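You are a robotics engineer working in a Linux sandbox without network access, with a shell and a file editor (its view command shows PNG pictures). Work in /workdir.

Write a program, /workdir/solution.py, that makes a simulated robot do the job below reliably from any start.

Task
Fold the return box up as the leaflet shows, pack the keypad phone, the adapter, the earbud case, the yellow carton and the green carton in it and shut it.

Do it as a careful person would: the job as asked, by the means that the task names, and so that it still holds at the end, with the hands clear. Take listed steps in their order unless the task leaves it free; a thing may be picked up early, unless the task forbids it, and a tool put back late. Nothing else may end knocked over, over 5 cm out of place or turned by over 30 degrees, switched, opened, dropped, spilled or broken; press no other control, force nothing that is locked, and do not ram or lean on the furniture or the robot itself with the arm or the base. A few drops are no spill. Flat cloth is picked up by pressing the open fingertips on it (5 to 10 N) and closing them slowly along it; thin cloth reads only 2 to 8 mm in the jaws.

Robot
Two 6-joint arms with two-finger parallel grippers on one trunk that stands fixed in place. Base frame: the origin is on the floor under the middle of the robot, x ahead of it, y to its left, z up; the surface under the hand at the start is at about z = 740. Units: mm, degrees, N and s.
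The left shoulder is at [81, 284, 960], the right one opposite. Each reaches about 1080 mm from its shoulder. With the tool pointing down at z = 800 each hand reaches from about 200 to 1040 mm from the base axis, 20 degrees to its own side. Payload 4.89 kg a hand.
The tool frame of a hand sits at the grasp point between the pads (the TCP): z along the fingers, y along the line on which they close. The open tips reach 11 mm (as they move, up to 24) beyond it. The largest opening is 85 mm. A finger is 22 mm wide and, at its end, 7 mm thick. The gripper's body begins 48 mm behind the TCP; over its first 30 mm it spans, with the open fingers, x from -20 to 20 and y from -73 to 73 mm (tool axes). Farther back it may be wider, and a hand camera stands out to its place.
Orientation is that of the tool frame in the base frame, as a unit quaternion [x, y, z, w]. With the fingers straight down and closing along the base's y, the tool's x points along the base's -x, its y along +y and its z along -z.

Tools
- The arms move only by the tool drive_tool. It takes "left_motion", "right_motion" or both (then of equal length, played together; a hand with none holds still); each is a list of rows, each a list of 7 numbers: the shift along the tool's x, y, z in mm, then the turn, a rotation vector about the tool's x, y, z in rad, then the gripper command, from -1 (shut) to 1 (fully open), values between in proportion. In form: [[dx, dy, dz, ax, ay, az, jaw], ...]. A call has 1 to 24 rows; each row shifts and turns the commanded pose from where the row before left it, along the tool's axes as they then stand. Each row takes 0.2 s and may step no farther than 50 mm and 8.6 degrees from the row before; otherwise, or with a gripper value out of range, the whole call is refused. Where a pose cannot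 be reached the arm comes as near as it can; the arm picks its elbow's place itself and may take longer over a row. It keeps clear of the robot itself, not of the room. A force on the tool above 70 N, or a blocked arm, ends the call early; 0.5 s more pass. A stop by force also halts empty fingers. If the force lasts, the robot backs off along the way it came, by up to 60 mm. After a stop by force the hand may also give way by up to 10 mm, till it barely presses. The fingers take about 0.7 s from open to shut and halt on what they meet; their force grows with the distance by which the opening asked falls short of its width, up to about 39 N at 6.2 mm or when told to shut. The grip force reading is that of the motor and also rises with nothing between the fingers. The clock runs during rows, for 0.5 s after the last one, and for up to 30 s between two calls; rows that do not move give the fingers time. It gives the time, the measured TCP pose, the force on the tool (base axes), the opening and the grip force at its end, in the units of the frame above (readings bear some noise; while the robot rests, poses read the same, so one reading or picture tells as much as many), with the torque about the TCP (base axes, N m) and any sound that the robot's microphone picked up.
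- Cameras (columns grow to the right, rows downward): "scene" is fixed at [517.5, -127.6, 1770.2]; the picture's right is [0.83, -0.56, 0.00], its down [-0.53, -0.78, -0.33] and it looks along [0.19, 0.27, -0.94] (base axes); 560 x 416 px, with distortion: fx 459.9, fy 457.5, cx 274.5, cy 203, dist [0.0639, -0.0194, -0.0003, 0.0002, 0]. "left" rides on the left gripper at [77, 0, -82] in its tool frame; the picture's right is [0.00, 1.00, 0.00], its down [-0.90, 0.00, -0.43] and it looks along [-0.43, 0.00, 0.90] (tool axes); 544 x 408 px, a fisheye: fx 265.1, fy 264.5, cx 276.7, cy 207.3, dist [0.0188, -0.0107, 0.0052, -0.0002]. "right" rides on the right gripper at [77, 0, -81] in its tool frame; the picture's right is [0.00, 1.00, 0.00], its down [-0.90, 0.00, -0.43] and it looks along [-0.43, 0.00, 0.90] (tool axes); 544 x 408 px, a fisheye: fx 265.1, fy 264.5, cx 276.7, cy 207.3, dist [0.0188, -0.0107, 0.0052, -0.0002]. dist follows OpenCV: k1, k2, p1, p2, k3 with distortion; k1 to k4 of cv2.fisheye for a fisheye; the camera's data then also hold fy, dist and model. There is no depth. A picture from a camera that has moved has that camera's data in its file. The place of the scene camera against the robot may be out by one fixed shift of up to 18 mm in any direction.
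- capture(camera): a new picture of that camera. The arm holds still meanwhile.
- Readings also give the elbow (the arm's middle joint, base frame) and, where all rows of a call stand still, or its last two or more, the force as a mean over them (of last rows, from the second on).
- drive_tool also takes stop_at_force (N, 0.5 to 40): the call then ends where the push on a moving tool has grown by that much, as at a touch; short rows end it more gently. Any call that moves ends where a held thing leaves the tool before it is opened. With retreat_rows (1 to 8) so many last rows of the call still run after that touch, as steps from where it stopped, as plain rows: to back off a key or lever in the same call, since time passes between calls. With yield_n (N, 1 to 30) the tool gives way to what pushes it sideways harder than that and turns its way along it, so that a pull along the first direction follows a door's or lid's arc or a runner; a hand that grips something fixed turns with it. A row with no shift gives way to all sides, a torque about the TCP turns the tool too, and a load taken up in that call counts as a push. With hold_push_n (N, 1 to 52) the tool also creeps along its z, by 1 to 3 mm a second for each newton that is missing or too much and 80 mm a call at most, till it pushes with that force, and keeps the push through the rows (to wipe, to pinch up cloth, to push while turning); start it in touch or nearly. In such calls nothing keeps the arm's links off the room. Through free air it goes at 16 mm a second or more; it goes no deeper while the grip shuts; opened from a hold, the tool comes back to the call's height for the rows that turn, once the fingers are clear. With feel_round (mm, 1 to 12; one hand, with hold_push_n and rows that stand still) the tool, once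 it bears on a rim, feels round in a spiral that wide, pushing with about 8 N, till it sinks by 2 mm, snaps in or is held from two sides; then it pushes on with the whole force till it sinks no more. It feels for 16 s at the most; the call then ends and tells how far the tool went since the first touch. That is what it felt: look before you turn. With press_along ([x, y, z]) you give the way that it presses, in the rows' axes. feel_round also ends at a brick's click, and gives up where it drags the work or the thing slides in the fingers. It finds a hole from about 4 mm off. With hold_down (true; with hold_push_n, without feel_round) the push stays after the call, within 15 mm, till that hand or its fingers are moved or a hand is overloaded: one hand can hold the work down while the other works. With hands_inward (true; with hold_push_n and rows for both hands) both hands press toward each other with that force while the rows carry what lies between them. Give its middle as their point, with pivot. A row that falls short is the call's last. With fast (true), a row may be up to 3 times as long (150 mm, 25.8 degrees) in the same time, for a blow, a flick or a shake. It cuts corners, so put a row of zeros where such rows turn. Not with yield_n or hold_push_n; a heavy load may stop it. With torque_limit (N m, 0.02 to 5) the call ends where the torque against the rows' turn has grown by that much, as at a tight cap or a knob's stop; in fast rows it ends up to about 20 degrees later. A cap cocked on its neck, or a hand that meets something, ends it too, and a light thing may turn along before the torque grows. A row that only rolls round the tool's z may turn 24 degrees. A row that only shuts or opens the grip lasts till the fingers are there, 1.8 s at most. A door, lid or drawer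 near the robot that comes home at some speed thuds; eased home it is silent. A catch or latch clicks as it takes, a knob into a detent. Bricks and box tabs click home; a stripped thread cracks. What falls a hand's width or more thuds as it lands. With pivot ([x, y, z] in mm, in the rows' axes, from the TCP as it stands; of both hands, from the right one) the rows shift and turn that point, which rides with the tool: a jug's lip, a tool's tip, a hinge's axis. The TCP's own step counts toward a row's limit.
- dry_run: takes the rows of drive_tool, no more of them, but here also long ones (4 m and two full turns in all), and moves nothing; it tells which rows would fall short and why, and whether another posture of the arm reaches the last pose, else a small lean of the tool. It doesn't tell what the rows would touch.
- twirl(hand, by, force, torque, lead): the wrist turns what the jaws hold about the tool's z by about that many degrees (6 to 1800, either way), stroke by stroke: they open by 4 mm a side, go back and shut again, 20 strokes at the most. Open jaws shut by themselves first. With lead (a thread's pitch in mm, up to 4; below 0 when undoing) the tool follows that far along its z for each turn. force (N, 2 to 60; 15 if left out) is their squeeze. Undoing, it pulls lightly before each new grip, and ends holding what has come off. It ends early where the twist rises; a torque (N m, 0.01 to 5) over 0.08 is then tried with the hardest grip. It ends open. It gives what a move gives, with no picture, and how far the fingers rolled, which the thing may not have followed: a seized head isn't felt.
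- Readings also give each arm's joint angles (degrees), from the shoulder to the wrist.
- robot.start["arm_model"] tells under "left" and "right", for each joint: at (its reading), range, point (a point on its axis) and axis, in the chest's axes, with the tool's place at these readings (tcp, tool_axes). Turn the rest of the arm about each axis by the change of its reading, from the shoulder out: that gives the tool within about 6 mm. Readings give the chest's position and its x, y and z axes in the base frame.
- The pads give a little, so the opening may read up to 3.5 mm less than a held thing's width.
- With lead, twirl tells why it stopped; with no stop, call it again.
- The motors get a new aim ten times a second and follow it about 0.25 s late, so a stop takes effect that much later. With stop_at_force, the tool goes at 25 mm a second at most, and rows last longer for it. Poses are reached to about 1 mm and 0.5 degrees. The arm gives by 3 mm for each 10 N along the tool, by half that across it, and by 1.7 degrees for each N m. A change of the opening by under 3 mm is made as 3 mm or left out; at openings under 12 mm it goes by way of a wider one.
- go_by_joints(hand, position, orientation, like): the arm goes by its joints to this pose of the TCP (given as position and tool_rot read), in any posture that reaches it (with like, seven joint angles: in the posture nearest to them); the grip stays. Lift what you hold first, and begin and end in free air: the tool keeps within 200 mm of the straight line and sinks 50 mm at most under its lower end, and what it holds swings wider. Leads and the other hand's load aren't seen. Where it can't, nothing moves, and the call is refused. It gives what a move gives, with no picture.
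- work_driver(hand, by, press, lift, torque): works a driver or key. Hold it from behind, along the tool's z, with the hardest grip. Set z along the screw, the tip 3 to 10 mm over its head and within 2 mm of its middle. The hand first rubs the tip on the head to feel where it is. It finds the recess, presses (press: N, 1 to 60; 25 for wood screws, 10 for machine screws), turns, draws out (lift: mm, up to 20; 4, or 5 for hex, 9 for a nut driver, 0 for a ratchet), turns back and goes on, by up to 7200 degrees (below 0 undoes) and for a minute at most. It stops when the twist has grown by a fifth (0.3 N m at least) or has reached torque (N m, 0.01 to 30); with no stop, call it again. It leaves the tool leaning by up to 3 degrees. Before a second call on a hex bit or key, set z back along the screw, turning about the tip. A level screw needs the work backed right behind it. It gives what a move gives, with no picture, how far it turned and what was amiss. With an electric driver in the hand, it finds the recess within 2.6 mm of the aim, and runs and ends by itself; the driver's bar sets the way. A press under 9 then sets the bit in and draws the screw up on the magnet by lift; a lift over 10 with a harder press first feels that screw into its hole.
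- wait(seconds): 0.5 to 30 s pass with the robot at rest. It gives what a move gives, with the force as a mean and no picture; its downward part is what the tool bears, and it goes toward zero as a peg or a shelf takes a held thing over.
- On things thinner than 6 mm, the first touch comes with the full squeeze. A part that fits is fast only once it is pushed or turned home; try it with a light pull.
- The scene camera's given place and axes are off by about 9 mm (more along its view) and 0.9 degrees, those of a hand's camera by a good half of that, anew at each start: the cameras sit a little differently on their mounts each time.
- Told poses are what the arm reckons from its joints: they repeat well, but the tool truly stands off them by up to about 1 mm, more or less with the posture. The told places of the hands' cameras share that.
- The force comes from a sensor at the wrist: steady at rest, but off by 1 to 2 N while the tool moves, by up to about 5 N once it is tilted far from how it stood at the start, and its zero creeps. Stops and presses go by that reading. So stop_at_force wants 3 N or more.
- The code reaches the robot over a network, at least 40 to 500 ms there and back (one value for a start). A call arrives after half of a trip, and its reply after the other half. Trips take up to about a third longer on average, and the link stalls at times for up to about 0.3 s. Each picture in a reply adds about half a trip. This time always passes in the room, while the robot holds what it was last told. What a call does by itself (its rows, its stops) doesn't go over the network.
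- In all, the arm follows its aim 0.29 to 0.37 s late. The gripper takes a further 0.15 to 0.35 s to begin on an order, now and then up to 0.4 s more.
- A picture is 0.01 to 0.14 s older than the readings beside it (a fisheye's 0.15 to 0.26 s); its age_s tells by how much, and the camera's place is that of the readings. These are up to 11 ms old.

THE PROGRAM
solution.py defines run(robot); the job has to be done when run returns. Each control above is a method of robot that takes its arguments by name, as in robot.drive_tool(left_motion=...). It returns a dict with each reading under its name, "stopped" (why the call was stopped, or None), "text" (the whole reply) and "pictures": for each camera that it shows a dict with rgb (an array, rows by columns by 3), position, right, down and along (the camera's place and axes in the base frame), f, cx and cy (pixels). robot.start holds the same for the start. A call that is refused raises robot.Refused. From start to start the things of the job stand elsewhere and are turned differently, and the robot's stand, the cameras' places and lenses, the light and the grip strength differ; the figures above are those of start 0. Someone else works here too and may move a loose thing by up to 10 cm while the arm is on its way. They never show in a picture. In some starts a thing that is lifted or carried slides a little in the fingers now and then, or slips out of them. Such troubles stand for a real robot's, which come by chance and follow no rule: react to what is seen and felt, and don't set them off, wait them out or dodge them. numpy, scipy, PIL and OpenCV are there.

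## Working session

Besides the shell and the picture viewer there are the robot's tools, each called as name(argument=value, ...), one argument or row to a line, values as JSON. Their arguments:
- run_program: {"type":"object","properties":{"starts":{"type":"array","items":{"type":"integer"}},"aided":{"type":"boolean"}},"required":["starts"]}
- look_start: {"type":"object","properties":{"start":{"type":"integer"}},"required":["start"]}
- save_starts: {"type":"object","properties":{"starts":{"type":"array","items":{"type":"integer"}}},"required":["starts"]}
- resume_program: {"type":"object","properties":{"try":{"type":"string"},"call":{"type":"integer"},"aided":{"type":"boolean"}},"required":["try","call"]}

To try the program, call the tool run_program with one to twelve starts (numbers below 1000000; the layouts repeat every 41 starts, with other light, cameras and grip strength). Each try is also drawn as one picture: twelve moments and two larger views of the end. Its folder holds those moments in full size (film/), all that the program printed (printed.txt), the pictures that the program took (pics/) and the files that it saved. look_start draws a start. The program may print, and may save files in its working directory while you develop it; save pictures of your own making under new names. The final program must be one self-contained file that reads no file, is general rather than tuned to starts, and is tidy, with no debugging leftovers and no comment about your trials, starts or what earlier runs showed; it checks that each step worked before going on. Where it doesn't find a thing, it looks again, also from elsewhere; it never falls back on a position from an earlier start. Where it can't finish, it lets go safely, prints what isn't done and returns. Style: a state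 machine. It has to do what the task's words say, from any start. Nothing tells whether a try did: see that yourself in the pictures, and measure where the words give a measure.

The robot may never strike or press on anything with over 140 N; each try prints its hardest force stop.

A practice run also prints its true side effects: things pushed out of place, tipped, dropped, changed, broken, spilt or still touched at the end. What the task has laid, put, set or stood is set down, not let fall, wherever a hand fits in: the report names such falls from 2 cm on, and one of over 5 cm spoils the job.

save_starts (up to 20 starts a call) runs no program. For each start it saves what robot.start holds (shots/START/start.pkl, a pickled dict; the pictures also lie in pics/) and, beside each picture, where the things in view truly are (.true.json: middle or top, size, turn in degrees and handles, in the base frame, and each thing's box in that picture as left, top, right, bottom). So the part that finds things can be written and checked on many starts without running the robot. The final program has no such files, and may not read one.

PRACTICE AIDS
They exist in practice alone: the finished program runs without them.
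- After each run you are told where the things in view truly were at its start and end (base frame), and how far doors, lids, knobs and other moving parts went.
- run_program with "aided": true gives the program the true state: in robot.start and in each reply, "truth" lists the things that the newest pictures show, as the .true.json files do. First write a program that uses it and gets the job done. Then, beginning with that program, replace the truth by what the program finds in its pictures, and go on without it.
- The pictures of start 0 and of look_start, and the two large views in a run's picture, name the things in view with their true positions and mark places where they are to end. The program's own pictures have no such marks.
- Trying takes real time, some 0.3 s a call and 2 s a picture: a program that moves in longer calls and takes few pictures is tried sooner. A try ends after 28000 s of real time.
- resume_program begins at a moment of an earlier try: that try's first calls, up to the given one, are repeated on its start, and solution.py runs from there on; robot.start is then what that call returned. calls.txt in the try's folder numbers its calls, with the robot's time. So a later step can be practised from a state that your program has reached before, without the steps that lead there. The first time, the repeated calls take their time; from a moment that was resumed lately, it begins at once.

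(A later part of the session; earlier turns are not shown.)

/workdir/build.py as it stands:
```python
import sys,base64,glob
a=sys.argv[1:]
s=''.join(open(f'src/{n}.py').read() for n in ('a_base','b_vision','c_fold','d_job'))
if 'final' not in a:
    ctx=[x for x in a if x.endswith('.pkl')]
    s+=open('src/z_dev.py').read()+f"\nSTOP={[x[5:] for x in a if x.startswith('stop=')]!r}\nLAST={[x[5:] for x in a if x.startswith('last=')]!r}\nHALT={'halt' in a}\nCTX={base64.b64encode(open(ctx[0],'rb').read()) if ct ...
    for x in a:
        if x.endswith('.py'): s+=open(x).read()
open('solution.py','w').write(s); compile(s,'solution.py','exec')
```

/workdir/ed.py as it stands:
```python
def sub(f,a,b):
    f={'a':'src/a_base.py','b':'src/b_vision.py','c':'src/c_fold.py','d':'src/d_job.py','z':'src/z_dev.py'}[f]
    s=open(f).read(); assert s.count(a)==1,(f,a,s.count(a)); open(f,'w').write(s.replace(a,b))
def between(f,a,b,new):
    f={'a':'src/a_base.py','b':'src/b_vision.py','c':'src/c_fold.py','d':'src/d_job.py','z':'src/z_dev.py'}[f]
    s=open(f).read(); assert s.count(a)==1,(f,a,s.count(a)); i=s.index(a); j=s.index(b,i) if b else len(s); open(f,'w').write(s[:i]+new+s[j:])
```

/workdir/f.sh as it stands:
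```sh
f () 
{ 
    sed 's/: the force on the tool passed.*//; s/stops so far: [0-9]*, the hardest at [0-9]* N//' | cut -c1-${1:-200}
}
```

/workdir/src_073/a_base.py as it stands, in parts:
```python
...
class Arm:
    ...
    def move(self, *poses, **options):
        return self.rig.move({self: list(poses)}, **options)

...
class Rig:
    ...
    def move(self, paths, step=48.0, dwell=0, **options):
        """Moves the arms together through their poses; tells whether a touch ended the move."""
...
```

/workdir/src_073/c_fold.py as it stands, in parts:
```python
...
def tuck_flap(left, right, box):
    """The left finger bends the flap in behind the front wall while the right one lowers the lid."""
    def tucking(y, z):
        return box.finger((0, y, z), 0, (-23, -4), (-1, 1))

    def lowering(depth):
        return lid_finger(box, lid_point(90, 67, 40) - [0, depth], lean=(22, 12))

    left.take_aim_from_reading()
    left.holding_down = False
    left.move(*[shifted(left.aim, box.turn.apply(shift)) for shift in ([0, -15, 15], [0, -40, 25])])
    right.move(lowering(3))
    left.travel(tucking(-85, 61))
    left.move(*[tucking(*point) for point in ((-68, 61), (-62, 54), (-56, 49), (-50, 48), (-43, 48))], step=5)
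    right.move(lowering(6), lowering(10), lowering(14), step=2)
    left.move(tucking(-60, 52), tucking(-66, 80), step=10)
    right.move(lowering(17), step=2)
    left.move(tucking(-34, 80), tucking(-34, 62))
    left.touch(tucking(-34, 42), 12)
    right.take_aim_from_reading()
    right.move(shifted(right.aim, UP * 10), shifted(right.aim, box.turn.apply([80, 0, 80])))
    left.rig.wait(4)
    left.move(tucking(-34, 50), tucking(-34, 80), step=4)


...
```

run_program(
  starts=[125,128,135,136,146,154],
)

```text
start 125: the program ran to its end; ended at 812 s after 404 calls; force stops 0; side effects: none; picture: runs/074_start125/film.png
truly, at the start (base frame, mm): return box middle [736.0, -80.0, 741.0], turned -20.0 degrees; keypad phone middle [739.0, -345.0, 748.0], turned 64.0 degrees; return box inside top [736.0, -78.0, 743.0], turned -20.0 degrees; adapter middle [868.0, 232.0, 749.0], turned -111.0 degrees; earbud case middle [793.0, 313.0, 749.0], turned -61.0 degrees; yellow carton middle [628.0, -329.0, 749.0], turned 40.0 degrees; green carton middle [598.0, 134.0, 748.0], turned 171.0 degrees; return box left lid wing middle [666.0, 115.0, 741.0], turned to 0.0 degrees (shut 90.0, open 0.0); return box left back ear middle [630.0, 44.0, 741.0], turned to 0.0 degrees (shut 90.0, open 0.0); return box inner wall middle [692.0, -201.0, 741.0], turned to -0.0 degrees (shut 90.0, open 0.0); return box wall top middle [700.0, -179.0, 741.0], turned to -0.0 degrees (shut 90.0, open 0.0); return box right front ear middle [841.0, -206.0, 741.0], turned to 0.0 degrees (shut 90.0, open 0.0); return box front wall middle [708.0, -156.0, 741.0], turned to -0.0 degrees (shut 90.0, open 0.0); return box left side middle [602.0, -32.0, 741.0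], turned to 0.0 degrees (shut 90.0, open 0.0); return box lid flap middle [813.0, 136.0, 741.0], turned to 0.0 degrees (shut 90.0, open 0.0); return box lid middle [789.0, 68.0, 741.0], turned to -0.0 degrees (shut 90.0, open 0.0)
truly, at the end (base frame, mm): return box middle [643.0, 0.0, 741.0], turned -91.0 degrees; keypad phone middle [670.0, -47.0, 751.0], turned -1.0 degrees; return box inside top [645.0, 0.0, 743.0], turned -91.0 degrees; adapter middle [620.0, -2.0, 752.0], turned 179.0 degrees; earbud case middle [619.0, -70.0, 752.0], turned -90.0 degrees; yellow carton middle [674.0, 56.0, 752.0], turned -1.0 degrees; green carton middle [622.0, 67.0, 751.0], turned 179.0 degrees; return box right side middle [641.0, -122.0, 762.0], turned to 89.9 degrees (shut 90.0, open 0.0); return box left side middle [645.0, 121.0, 762.0], turned to 90.0 degrees (shut 90.0, open 0.0); return box right lid wing middle [646.0, -115.0, 768.0], turned to 98.7 degrees (shut 90.0, open 0.0); return box left lid wing middle [649.0, 114.0, 768.0], turned to 98.6 degrees (shut 90.0, open 0.0); return box right back ear middle [699.0, -99.0, 762.0], turned to 89.3 degrees (shut 90.0, open 0.0); return box left back ear middle [702.0, 97.0, 762.0], turned to 89.3 degrees (shut 90.0, open 0.0); return box wall top middle [586.0, 1.0, 783.0], turned to 82.1 degrees (shut 90.0, open 0.0); return box lid flap middle [594.0, 0.0, 767.0], turned to 86.6 degrees (shut 90.0, open 0.0); return box lid middle [650.0, 0.0, 783.0], turned to 92.7 degrees (shut 90.0, open 0.0)
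truly, parts that move: return box left lid wing turns from 90 (shut) to 0 (open) degrees: 0 at the start, 0 to 172 on the way, 98.6 at the end; return box left back ear turns from 90 (shut) to 0 (open) degrees: 0 at the start, -77.1 to 158.1 on the way, 89.3 at the end; return box inner wall turns from 90 (shut) to 0 (open) degrees: -0 at the start, -0 to 109 on the way, 96.8 at the end; return box wall top turns from 90 (shut) to 0 (open) degrees: -0 at the start, -0.4 to 97.8 on the way, 82.1 at the end; return box right front ear turns from 90 (shut) to 0 (open) degrees: 0 at the start, -77.9 to 158.5 on the way, 89.5 at the end; return box front wall turns from 90 (shut) to 0 (open) degrees: -0 at the start, -0 to 93.4 on the way, 89.3 at the end; return box left side turns from 90 (shut) to 0 (open) degrees: 0 at the start, 0 to 160.3 on the way, 90 at the end; return box lid flap turns from 90 (shut) to 0 (open) degrees: 0 at the start, 0 to 106.7 on the way, 86.6 at the end
The box is folded, packed and shut.

start 128: the program ran to its end; ended at 833 s after 470 calls; force stops 0; side effects: none; picture: runs/074_start128/film.png
truly, at the start (base frame, mm): return box middle [723.0, -88.0, 741.0], turned 73.0 degrees; keypad phone middle [717.0, -400.0, 748.0], turned 104.0 degrees; return box inside top [722.0, -88.0, 743.0], turned 73.0 degrees; adapter middle [849.0, 154.0, 749.0], turned -2.0 degrees; earbud case middle [697.0, 159.0, 749.0], turned -93.0 degrees; yellow carton middle [919.0, -292.0, 749.0], turned 19.0 degrees; green carton middle [721.0, 300.0, 748.0], turned -57.0 degrees; return box left back ear middle [604.0, -200.0, 741.0], turned to 0.0 degrees (shut 90.0, open 0.0); return box left side middle [681.0, -224.0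, 741.0], turned to 0.0 degrees (shut 90.0, open 0.0); return box right lid wing middle [609.0, 85.0, 741.0], turned to 0.0 degrees (shut 90.0, open 0.0); return box left lid wing middle [532.0, -168.0, 741.0], turned to 0.0 degrees (shut 90.0, open 0.0); return box left front ear middle [761.0, -248.0, 741.0], turned to 0.0 degrees (shut 90.0, open 0.0); return box back wall middle [645.0, -65.0, 741.0], turned to -0.0 degrees (shut 90.0, open 0.0); return box right back ear middle [688.0, 71.0, 741.0], turned to 0.0 degrees (shut 90.0, open 0.0); return box lid middle [573.0, -42.0, 741.0], turned to -0.0 degrees (shut 90.0, open 0.0); return box lid flap middle [504.0, -21.0, 741.0], turned to -0.0 degrees (shut 90.0, open 0.0)
truly, at the end (base frame, mm): return box middle [654.0, 0.0, 741.0], turned -90.0 degrees; keypad phone middle [680.0, -49.0, 751.0], turned -180.0 degrees; return box inside top [655.0, 0.0, 743.0], turned -90.0 degrees; adapter middle [633.0, -2.0, 752.0], turned 0.0 degrees; earbud case middle [631.0, -69.0, 752.0], turned -89.0 degrees; yellow carton middle [682.0, 58.0, 752.0], turned 0.0 degrees; green carton middle [633.0, 68.0, 751.0], turned 0.0 degrees; return box right side middle [654.0, -121.0, 762.0], turned to 90.7 degrees (shut 90.0, open 0.0); return box left side middle [653.0, 122.0, 762.0], turned to 90.2 degrees (shut 90.0, open 0.0); return box right lid wing middle [658.0, -114.0, 767.0], turned to 98.3 degrees (shut 90.0, open 0.0); return box left lid wing middle [658.0, 115.0, 767.0], turned to 98.3 degrees (shut 90.0, open 0.0); return box left back ear middle [711.0, 99.0, 762.0], turned to 89.3 degrees (shut 90.0, open 0.0); return box right back ear middle [711.0, -97.0, 762.0], turned to 89.3 degrees (shut 90.0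, open 0.0); return box wall top middle [596.0, 0.0, 783.0], turned to 82.0 degrees (shut 90.0, open 0.0); return box lid flap middle [604.0, 0.0, 766.0], turned to 86.1 degrees (shut 90.0, open 0.0); return box inner wall middle [600.0, 0.0, 763.0], turned to 96.9 degrees (shut 90.0, open 0.0)
truly, parts that move: return box left back ear turns from 90 (shut) to 0 (open) degrees: 0 at the start, -77.7 to 159.1 on the way, 89.3 at the end; return box left side turns from 90 (shut) to 0 (open) degrees: 0 at the start, 0 to 160.5 on the way, 90.2 at the end; return box right lid wing turns from 90 (shut) to 0 (open) degrees: 0 at the start, 0 to 172 on the way, 98.3 at the end; return box left lid wing turns from 90 (shut) to 0 (open) degrees: 0 at the start, 0 to 172 on the way, 98.3 at the end; return box left front ear turns from 90 (shut) to 0 (open) degrees: 0 at the start, -77.7 to 158.8 on the way, 89.5 at the end; return box back wall turns from 90 (shut) to 0 (open) degrees: -0 at the start, -0.1 to 90.6 on the way, 86.9 at the end; return box right back ear turns from 90 (shut) to 0 (open) degrees: 0 at the start, -77.8 to 154.9 on the way, 89.3 at the end; return box lid turns from 90 (shut) to 0 (open) degrees: -0 at the start, -0.2 to 93.2 on the way, 93.2 at the end
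Trouble in clearing room for the blank: the adapter isn't squarely in the fingers
The box is folded, packed and shut.

start 135: the program ran to its end; ended at 758 s after 438 calls; force stops 0; side effects: none; picture: runs/074_start135/film.png
truly, at the start (base frame, mm): return box middle [696.0, 146.0, 741.0], turned 154.0 degrees; keypad phone middle [694.0, -218.0, 748.0], turned -92.0 degrees; return box inside top [695.0, 145.0, 743.0], turned 154.0 degrees; adapter middle [789.0, 344.0, 749.0], turned -168.0 degrees; earbud case middle [854.0, 448.0, 749.0], turned 166.0 degrees; yellow carton middle [800.0, -149.0, 749.0], turned -127.0 degrees; green carton middle [676.0, 423.0, 748.0], turned -140.0 degrees; return box lid flap middle [594.0, -59.0, 741.0], turned to 0.0 degrees (shut 90.0, open 0.0); return box lid middle [626.0, 5.0, 741.0], turned to 0.0 degrees (shut 90.0, open 0.0); return box left lid wing middle [743.0, -56.0, 741.0], turned to 0.0 degrees (shut 90.0, open 0.0); return box back wall middle [660.0, 73.0, 741.0], turned to -0.0 degrees (shut 90.0, open 0.0); return box left back ear middle [787.0, 11.0, 741.0], turned to 0.0 degrees (shut 90.0, open 0.0); return box right lid wing middle [507.0, 61.0, 741.0], turned to 0.0 degrees (shut 90.0, open 0.0); return box right front ear middle [605.0, 283.0, 741.0], turned to 0.0 degrees (shut 90.0, open 0.0); return box right side middle [568.0, 209.0, 741.0], turned to 0.0 degrees (shut 90.0, open 0.0); return box right back ear middle [533.0, 137.0, 741.0], turned to 0.0 degrees (shut 90.0, open 0.0)
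truly, at the end (base frame, mm): return box middle [626.0, 2.0, 741.0], turned -89.0 degrees; keypad phone middle [654.0, -48.0, 751.0], turned -179.0 degrees; return box inside top [628.0, 2.0, 743.0], turned -89.0 degrees; adapter middle [604.0, -2.0, 752.0], turned -179.0 degrees; earbud case middle [606.0, -71.0, 752.0], turned 92.0 degrees; yellow carton middle [654.0, 56.0, 752.0], turned -179.0 degrees; green carton middle [604.0, 67.0, 751.0], turned -179.0 degrees; return box left side middle [624.0, 123.0, 762.0], turned to 90.7 degrees (shut 90.0, open 0.0); return box left lid wing middle [629.0, 117.0, 768.0], turned to 98.2 degrees (shut 90.0, open 0.0); return box right side middle [629.0, -119.0, 762.0], turned to 90.7 degrees (shut 90.0, open 0.0); return box right lid wing middle [633.0, -113.0, 768.0], turned to 98.2 degrees (shut 90.0, open 0.0); return box left back ear middle [682.0, 101.0, 762.0], turned to 89.3 degrees (shut 90.0, open 0.0); return box right back ear middle [686.0, -95.0, 762.0], turned to 89.3 degrees (shut 90.0, open 0.0); token rest middle [767.0, -662.0, 749.0], turned -90.0 degrees; return box wall top middle [569.0, 1.0, 783.0], turned to 82.3 degrees (shut 90.0, open 0.0); return box lid middle [633.0, 2.0, 783.0], turned to 92.6 degrees (shut 90.0, open 0.0)
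truly, parts that move: return box lid flap turns from 90 (shut) to 0 (open) degrees: 0 at the start, 0 to 107.7 on the way, 86.6 at the end; return box lid turns from 90 (shut) to 0 (open) degrees: 0 at the start, -0.1 to 92.6 on the way, 92.6 at the end; return box left lid wing turns from 90 (shut) to 0 (open) degrees: 0 at the start, 0 to 172 on the way, 98.2 at the end; return box back wall turns from 90 (shut) to 0 (open) degrees: -0 at the start, -0.1 to 90.6 on the way, 86.9 at the end; return box left back ear turns from 90 (shut) to 0 (open) degrees: 0 at the start, -77.3 to 155.6 on the way, 89.3 at the end; return box right lid wing turns from 90 (shut) to 0 (open) degrees: 0 at the start, 0 to 172 on the way, 98.2 at the end; return box right front ear turns from 90 (shut) to 0 (open) degrees: 0 at the start, -77 to 157.4 on the way, 89.5 at the end; return box right side turns from 90 (shut) to 0 (open) degrees: 0 at the start, 0 to 160.2 on the way, 90.7 at the end
The box is folded, packed and shut.

start 136: the program ran to its end; ended at 968 s after 518 calls; force stops 0; side effects: none; picture: runs/074_start136/film.png
truly, at the start (base frame, mm): return box middle [639.0, -25.0, 741.0], turned 120.0 degrees; keypad phone middle [560.0, -276.0, 748.0], turned -67.0 degrees; return box inside top [637.0, -26.0, 743.0], turned 120.0 degrees; adapter middle [798.0, 176.0, 749.0], turned -131.0 degrees; earbud case middle [716.0, 250.0, 749.0], turned 1.0 degrees; yellow carton middle [726.0, -275.0, 749.0], turned -172.0 degrees; green carton middle [549.0, 192.0, 748.0], turned 76.0 degrees; return box left back ear middle [638.0, -188.0, 741.0], turned to 0.0 degrees (shut 90.0, open 0.0); return box left lid wing middle [565.0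, -219.0, 741.0], turned to 0.0 degrees (shut 90.0, open 0.0); return box left side middle [709.0, -149.0, 741.0], turned to 0.0 degrees (shut 90.0, open 0.0); return box back wall middle [568.0, -65.0, 741.0], turned to -0.0 degrees (shut 90.0, open 0.0); return box lid middle [502.0, -102.0, 741.0], turned to -0.0 degrees (shut 90.0, open 0.0); return box left front ear middle [781.0, -108.0, 741.0], turned to -0.0 degrees (shut 90.0, open 0.0); return box lid flap middle [439.0, -138.0, 741.0], turned to 0.0 degrees (shut 90.0, open 0.0); return box right front ear middle [641.0, 139.0, 741.0], turned to 0.0 degrees (shut 90.0, open 0.0); return box front wall middle [709.0, 15.0, 741.0], turned to -0.0 degrees (shut 90.0, open 0.0)
truly, at the end (base frame, mm): return box middle [628.0, 0.0, 741.0], turned -91.0 degrees; keypad phone middle [654.0, -48.0, 751.0], turned -1.0 degrees; return box inside top [630.0, 0.0, 743.0], turned -91.0 degrees; adapter middle [603.0, -2.0, 752.0], turned 179.0 degrees; earbud case middle [604.0, -69.0, 752.0], turned -90.0 degrees; yellow carton middle [658.0, 53.0, 752.0], turned 179.0 degrees; green carton middle [606.0, 67.0, 751.0], turned -1.0 degrees; return box right side middle [626.0, -122.0, 762.0], turned to 90.0 degrees (shut 90.0, open 0.0); return box left side middle [629.0, 121.0, 762.0], turned to 90.0 degrees (shut 90.0, open 0.0); return box right lid wing middle [632.0, -115.0, 764.0], turned to 98.5 degrees (shut 90.0, open 0.0); return box left lid wing middle [635.0, 115.0, 764.0], turned to 98.5 degrees (shut 90.0, open 0.0); return box right back ear middle [684.0, -99.0, 762.0], turned to 89.3 degrees (shut 90.0, open 0.0); return box left back ear middle [686.0, 97.0, 762.0], turned to 89.3 degrees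 (shut 90.0, open 0.0); return box wall top middle [570.0, 1.0, 783.0], turned to 82.4 degrees (shut 90.0, open 0.0); return box lid middle [635.0, 0.0, 779.0], turned to 96.2 degrees (shut 90.0, open 0.0); return box inner wall middle [574.0, 1.0, 763.0], turned to 96.5 degrees (shut 90.0, open 0.0)
truly, parts that move: return box left back ear turns from 90 (shut) to 0 (open) degrees: 0 at the start, -76.8 to 158.1 on the way, 89.3 at the end; return box left lid wing turns from 90 (shut) to 0 (open) degrees: 0 at the start, 0 to 172 on the way, 98.5 at the end; return box left side turns from 90 (shut) to 0 (open) degrees: 0 at the start, 0 to 160.2 on the way, 90 at the end; return box back wall turns from 90 (shut) to 0 (open) degrees: -0 at the start, -0.1 to 90.6 on the way, 87.2 at the end; return box lid turns from 90 (shut) to 0 (open) degrees: -0 at the start, -0.2 to 96.2 on the way, 96.2 at the end; return box left front ear turns from 90 (shut) to 0 (open) degrees: -0 at the start, -76.8 to 157.9 on the way, 89.5 at the end; return box lid flap turns from 90 (shut) to 0 (open) degrees: 0 at the start, 0 to 107.4 on the way, 83.3 at the end; return box right front ear turns from 90 (shut) to 0 (open) degrees: 0 at the start, -77.7 to 154.9 on the way, 89.5 at the end
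Trouble in clearing room for the blank: the yellow carton isn't squarely in the fingers
Trouble in clearing room for the blank: the yellow carton isn't where it was
The box is folded, packed and shut.

start 146: the program ran to its end; ended at 808 s after 475 calls; force stops 0; side effects: none; picture: runs/074_start146/film.png
truly, at the start (base frame, mm): return box middle [821.0, 37.0, 741.0], turned 106.0 degrees; keypad phone middle [808.0, -225.0, 748.0], turned -76.0 degrees; return box inside top [820.0, 36.0, 743.0], turned 106.0 degrees; adapter middle [930.0, 263.0, 749.0], turned 68.0 degrees; earbud case middle [899.0, 343.0, 749.0], turned 87.0 degrees; yellow carton middle [1048.0, -183.0, 749.0], turned 115.0 degrees; green carton middle [764.0, 257.0, 748.0], turned 155.0 degrees; return box left lid wing middle [705.0, -135.0, 741.0], turned to 0.0 degrees (shut 90.0, open 0.0); return box right lid wing middle [631.0, 119.0, 741.0], turned to 0.0 degrees (shut 90.0, open 0.0); return box left back ear middle [784.0, -122.0, 741.0], turned to 0.0 degrees (shut 90.0, open 0.0); return box lid flap middle [602.0, -27.0, 741.0], turned to 0.0 degrees (shut 90.0, open 0.0); return box right back ear middle [704.0, 150.0, 741.0], turned to 0.0 degrees (shut 90.0, open 0.0); return box lid middle [670.0, -7.0, 741.0], turned to 0.0 degrees (shut 90.0, open 0.0); return box right side middle [782.0, 173.0, 741.0], turned to 0.0 degrees (shut 90.0, open 0.0); return box back wall middle [743.0, 14.0, 741.0], turned to -0.0 degrees (shut 90.0, open 0.0); return box left side middle [861.0, -100.0, 741.0], turned to 0.0 degrees (shut 90.0, open 0.0)
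truly, at the end (base frame, mm): return box middle [705.0, -1.0, 741.0], turned -91.0 degrees; keypad phone middle [730.0, -51.0, 751.0], turned -1.0 degrees; return box inside top [707.0, -1.0, 743.0], turned -91.0 degrees; adapter middle [683.0, -4.0, 752.0], turned 179.0 degrees; earbud case middle [682.0, -72.0, 752.0], turned 90.0 degrees; yellow carton middle [733.0, 52.0, 752.0], turned 179.0 degrees; green carton middle [685.0, 66.0, 751.0], turned 180.0 degrees; return box right side middle [703.0, -122.0, 762.0], turned to 89.9 degrees (shut 90.0, open 0.0); return box right lid wing middle [708.0, -116.0, 768.0], turned to 98.1 degrees (shut 90.0, open 0.0); return box left side middle [707.0, 121.0, 762.0], turned to 89.9 degrees (shut 90.0, open 0.0); return box left lid wing middle [711.0, 114.0, 768.0], turned to 98.2 degrees (shut 90.0, open 0.0); return box right back ear middle [761.0, -100.0, 762.0], turned to 89.3 degrees (shut 90.0, open 0.0); return box left back ear middle [764.0, 97.0, 762.0], turned to 89.3 degrees (shut 90.0, open 0.0); return box wall top middle [647.0, 0.0, 783.0], turned to 81.6 degrees (shut 90.0, open 0.0); return box lid flap middle [656.0, 0.0, 767.0], turned to 86.6 degrees (shut 90.0, open 0.0); return box front wall middle [644.0, 0.0, 762.0], turned to 89.3 degrees (shut 90.0, open 0.0)
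truly, parts that move: return box left lid wing turns from 90 (shut) to 0 (open) degrees: 0 at the start, 0 to 172 on the way, 98.2 at the end; return box right lid wing turns from 90 (shut) to 0 (open) degrees: 0 at the start, 0 to 172 on the way, 98.1 at the end; return box left back ear turns from 90 (shut) to 0 (open) degrees: 0 at the start, -77.3 to 157.3 on the way, 89.3 at the end; return box lid flap turns from 90 (shut) to 0 (open) degrees: 0 at the start, 0 to 107.4 on the way, 86.6 at the end; return box right back ear turns from 90 (shut) to 0 (open) degrees: 0 at the start, -77.2 to 158.6 on the way, 89.3 at the end; return box lid turns from 90 (shut) to 0 (open) degrees: 0 at the start, -0.1 to 92.7 on the way, 92.7 at the end; return box right side turns from 90 (shut) to 0 (open) degrees: 0 at the start, 0 to 160.3 on the way, 89.9 at the end; return box back wall turns from 90 (shut) to 0 (open) degrees: -0 at the start, -0.1 to 90.6 on the way, 86.9 at the end
Trouble in packing the things: the green carton isn't squarely in the fingers
The box is folded, packed and shut.

start 154: the program ran to its end; ended at 791 s after 414 calls; force stops 0; side effects: none; picture: runs/074_start154/film.png
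truly, at the start (base frame, mm): return box middle [691.0, -33.0, 741.0], turned -124.0 degrees; keypad phone middle [597.0, -419.0, 748.0], turned -166.0 degrees; return box inside top [692.0, -34.0, 743.0], turned -124.0 degrees; adapter middle [672.0, 264.0, 749.0], turned -150.0 degrees; earbud case middle [600.0, 210.0, 749.0], turned 93.0 degrees; yellow carton middle [878.0, -357.0, 749.0], turned -120.0 degrees; green carton middle [818.0, 251.0, 748.0], turned -37.0 degrees; return box right side middle [611.0, -151.0, 741.0], turned to 0.0 degrees (shut 90.0, open 0.0); return box right back ear middle [678.0, -196.0, 741.0], turned to 0.0 degrees (shut 90.0, open 0.0); return box left front ear middle [701.0, 131.0, 741.0], turned to 0.0 degrees (shut 90.0, open 0.0); return box right front ear middle [543.0, -105.0, 741.0], turned to -0.0 degrees (shut 90.0, open 0.0); return box right lid wing middle [750.0, -232.0, 741.0], turned to 0.0 degrees (shut 90.0, open 0.0); return box left side middle [770.0, 85.0, 741.0], turned to 0.0 degrees (shut 90.0, open 0.0); return box inner wall middle [584.0, 38.0, 741.0], turned to -0.0 degrees (shut 90.0, open 0.0); return box back wall middle [758.0, -79.0, 741.0], turned to -0.0 degrees (shut 90.0, open 0.0); return box wall top middle [603.0, 25.0, 741.0], turned to -0.0 degrees (shut 90.0, open 0.0)
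truly, at the end (base frame, mm): return box middle [656.0, 2.0, 741.0], turned -91.0 degrees; keypad phone middle [683.0, -46.0, 751.0], turned 179.0 degrees; return box inside top [658.0, 2.0, 743.0], turned -91.0 degrees; adapter middle [633.0, 1.0, 752.0], turned 179.0 degrees; earbud case middle [632.0, -68.0, 752.0], turned 89.0 degrees; yellow carton middle [688.0, 56.0, 752.0], turned 179.0 degrees; green carton middle [636.0, 70.0, 751.0], turned -1.0 degrees; return box left side middle [659.0, 123.0, 762.0], turned to 90.0 degrees (shut 90.0, open 0.0); return box right side middle [654.0, -120.0, 762.0], turned to 89.8 degrees (shut 90.0, open 0.0); return box left lid wing middle [663.0, 116.0, 768.0], turned to 98.7 degrees (shut 90.0, open 0.0); return box right lid wing middle [659.0, -113.0, 768.0], turned to 98.7 degrees (shut 90.0, open 0.0); return box right back ear middle [712.0, -98.0, 762.0], turned to 89.3 degrees (shut 90.0, open 0.0); return box left back ear middle [716.0, 99.0, 762.0], turned to 89.3 degrees (shut 90.0, open 0.0); return box wall top middle [599.0, 3.0, 783.0], turned to 82.1 degrees (shut 90.0, open 0.0); return box lid flap middle [607.0, 3.0, 767.0], turned to 86.5 degrees (shut 90.0, open 0.0); return box front wall middle [595.0, 3.0, 762.0], turned to 89.3 degrees (shut 90.0, open 0.0)
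truly, parts that move: return box right side turns from 90 (shut) to 0 (open) degrees: 0 at the start, 0 to 160.5 on the way, 89.8 at the end; return box right back ear turns from 90 (shut) to 0 (open) degrees: 0 at the start, -78 to 157.3 on the way, 89.3 at the end; return box left front ear turns from 90 (shut) to 0 (open) degrees: 0 at the start, -77.9 to 159 on the way, 89.5 at the end; return box right front ear turns from 90 (shut) to 0 (open) degrees: -0 at the start, -78.1 to 158 on the way, 89.5 at the end; return box right lid wing turns from 90 (shut) to 0 (open) degrees: 0 at the start, 0 to 172 on the way, 98.7 at the end; return box left side turns from 90 (shut) to 0 (open) degrees: 0 at the start, 0 to 160.5 on the way, 90 at the end; return box inner wall turns from 90 (shut) to 0 (open) degrees: -0 at the start, -0 to 109 on the way, 96.9 at the end; return box back wall turns from 90 (shut) to 0 (open) degrees: -0 at the start, -0.1 to 90.6 on the way, 86.9 at the end
The box is folded, packed and shut.
```

View /workdir/runs/074_start136/film.png

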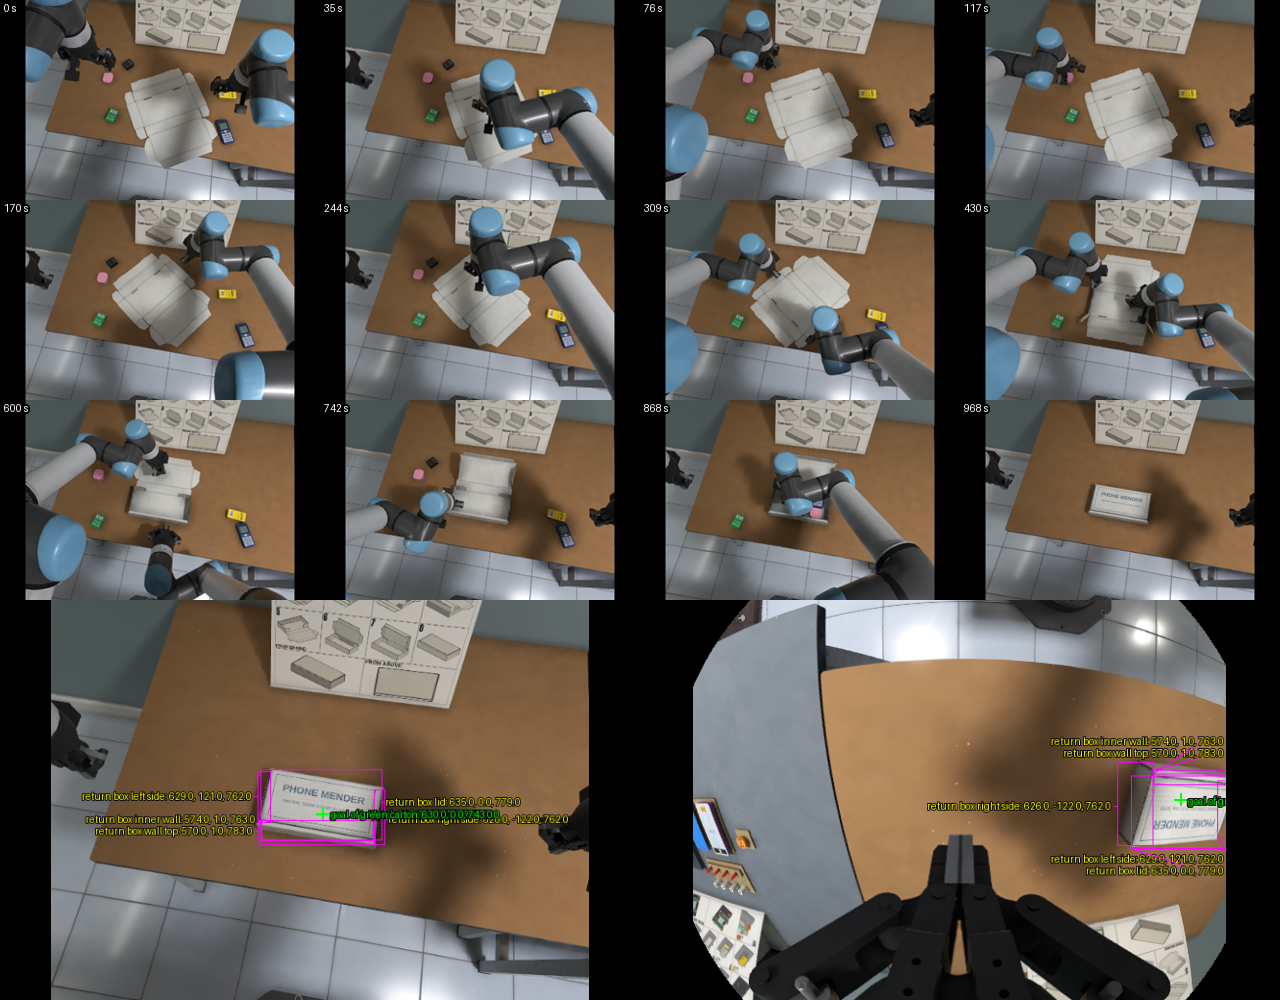

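```bash
cd /workdir && . ./f.sh; for d in runs/05[3-9]* runs/06[0-8]*; do [ -f $d/log.txt ] && grep -q tuck_flap $d/log.txt && { echo "$(basename $d) $(grep tuck_flap $d/log.txt | grep -E ' [lr]\[' | sed -n '5,9p' | sed -E 's/.*tuck_flap +([lr])\[[^ ]+ ([^ ]+) ([^]]+)\] F\[[^ ]+ [^ ]+ ([^]]+)\] w0/\1 z\3 F\4/; s/box.*//; s/(LBE|RBE|LLW|RLW|FW|LF|LS|RS)=[0-9]+//g; s/stopped in row.*one//' | cut -c1-30 | tr -s ' ' | tr '\n' '|')"; }; done; ls runs/074_start136; tail -22 runs/074_start136/calls.txt | cut -c1-160
```

```text
053_start12 r z72.8 F12.8 BW=85 L=80 |l z103.9 F0.6 L=82 |r z70.2 F15.4 L=85|l z86.1 F0.9 |l z67.5 F4.6 BW=87 L=93 |
053_start30 r z72.9 F13.5 BW=86 L=80|l z103.9 F-0.9 L=83 |r z70.9 F15.5 |l z85.9 F-0.6 L=85|l z68.6 F4.5 L=93 |
053_start31 r z73.0 F13.5 BW=86 L=81 |l z104.7 F0.3 L=84 |r z70.2 F14.6 L=86|l z86.4 F0.8 |l z68.2 F4.6 L=93 |
053_start43 r z73.0 F12.7 BW=85 L=80 |l z103.6 F-0.6 L=82 |r z70.4 F14.5 L=84|l z86.0 F0.0 |l z67.9 F3.9 BW=87 L=93 |
053_start54 r z72.0 F13.6 BW=87 L=78|l z103.9 F-1.3 L=81 |r z69.5 F13.3 L=84 |l z86.1 F-1.3 |l z68.7 F5.4 L=93 |
053_start64 r z72.4 F12.3 BW=86 L=81 |l z103.9 F-1.1 |r z70.3 F14.8 L=84|l z86.7 F-0.7 |l z68.7 F4.6 L=93 |
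053_start73 r z72.5 F12.9 BW=85 L=80 |l z104.2 F0.0 L=82 |r z70.1 F14.2 L=84|l z86.9 F0.8 |l z68.4 F4.6 BW=87 L=93 |
054_start48 r z73.0 F11.6 BW=86 L=80 |l z103.9 F-1.3 L=82 |r z70.7 F14.3 L=84|l z86.0 F-0.6 |l z68.4 F4.6 L=93 |
054_start58 r z72.5 F12.2 BW=85 L=81 |l z104.1 F0.5 L=84 |r z70.3 F14.4 |l z86.6 F0.2 L=86 |l z68.5 F5.5 BW=87 L=93 |
054_start60 r z73.3 F11.6 BW=86 L=79 |l z103.4 F0.5 L=82 |r z71.3 F12.9 L=84|l z86.9 F1.3 |l z69.1 F7.1 L=93 |
056_start48 r z73.0 F10.9 BW=86 L=80 |l z104.0 F-0.4 L=82 |r z71.0 F13.7 |l z86.0 F-0.3 L=84|l z68.4 F5.7 L=93 |
057_start43 r z73.0 F13.1 BW=85 L=80|l z103.9 F-0.8 L=82 |r z70.1 F14.2 L=85|l z86.0 F-0.2 |l z68.4 F4.5 BW=87 L=93 |
057_start46 r z72.9 F14.3 BW=86 L=81 |l z103.9 F-0.5 L=84 |r z70.2 F15.9 L=87 |l z85.9 F0.5 |l z68.1 F5.8 L=93 |
057_start47 r z73.0 F13.2 BW=85 L=80 |l z104.4 F-0.7 L=82 |r z70.4 F14.6 L=84 |l z86.2 F-0.9 |l z68.7 F4.0 BW=87 L=93 |
057_start53 r z72.2 F11.6 BW=86 L=81 |l z103.4 F0.3 L=83 |r z70.1 F14.8 L=85|l z85.6 F0.3 |l z68.1 F5.6 L=93 |
067_start47 r z72.9 F14.0 BW=86 L=80 |l z104.0 F-1.0 L=82 |r z70.5 F15.0 L=84|l z86.1 F-0.5 |l z68.4 F4.8 L=93 |
068_start101 r z73.2 F10.4 BW=86 L=78|l z103.7 F-1.1 L=80 |r z70.2 F12.8 L=84|l z86.0 F-0.1 |l z68.7 F5.9 L=93 |
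068_start105 r z73.3 F13.0 BW=86 L=79|l z104.2 F-0.5 L=83 |r z70.9 F13.8 |l z86.4 F0.6 L=85|l z69.0 F7.4 L=93 |
068_start87 r z72.3 F12.5 BW=85 L=81 |l z103.7 F-0.9 L=83 |r z69.8 F14.0 L=86 |l z85.7 F-0.1 |l z68.4 F6.8 BW=87 L=93 |
068_start94 r z72.2 F13.2 BW=85 L=81 |l z103.7 F-0.3 L=84 |r z69.7 F17.6 L=86|l z86.2 F0.5 |l z68.5 F6.8 BW=87 L=93 |
calls.txt
film
film.png
pics
printed.txt
solution.py
497 929.7 s drive_tool
498 930.9 s drive_tool
499 932.0 s drive_tool
500 933.3 s drive_tool
501 934.4 s drive_tool
502 936.5 s drive_tool
503 939.7 s drive_tool
504 941.8 s drive_tool
505 943.7 s drive_tool
506 945.0 s drive_tool
507 946.3 s drive_tool
508 948.0 s drive_tool
509 949.8 s drive_tool
510 954.5 s wait
511 957.3 s drive_tool
512 958.6 s drive_tool
513 961.3 s drive_tool
514 962.9 s drive_tool
515 964.0 s wait
516 964.3 s capture
517 965.7 s drive_tool
518 967.8 s drive_tool
```

```bash
cd /workdir && python - <<'E'
from ed import *
sub('c','''    right.move(lowering(17), step=2)
    left.move(tucking(-34, 80), tucking(-34, 62))
''','''    left.move(tucking(-34, 80), tucking(-34, 70))
''')
E
python build.py
```

```text
(no output)
```

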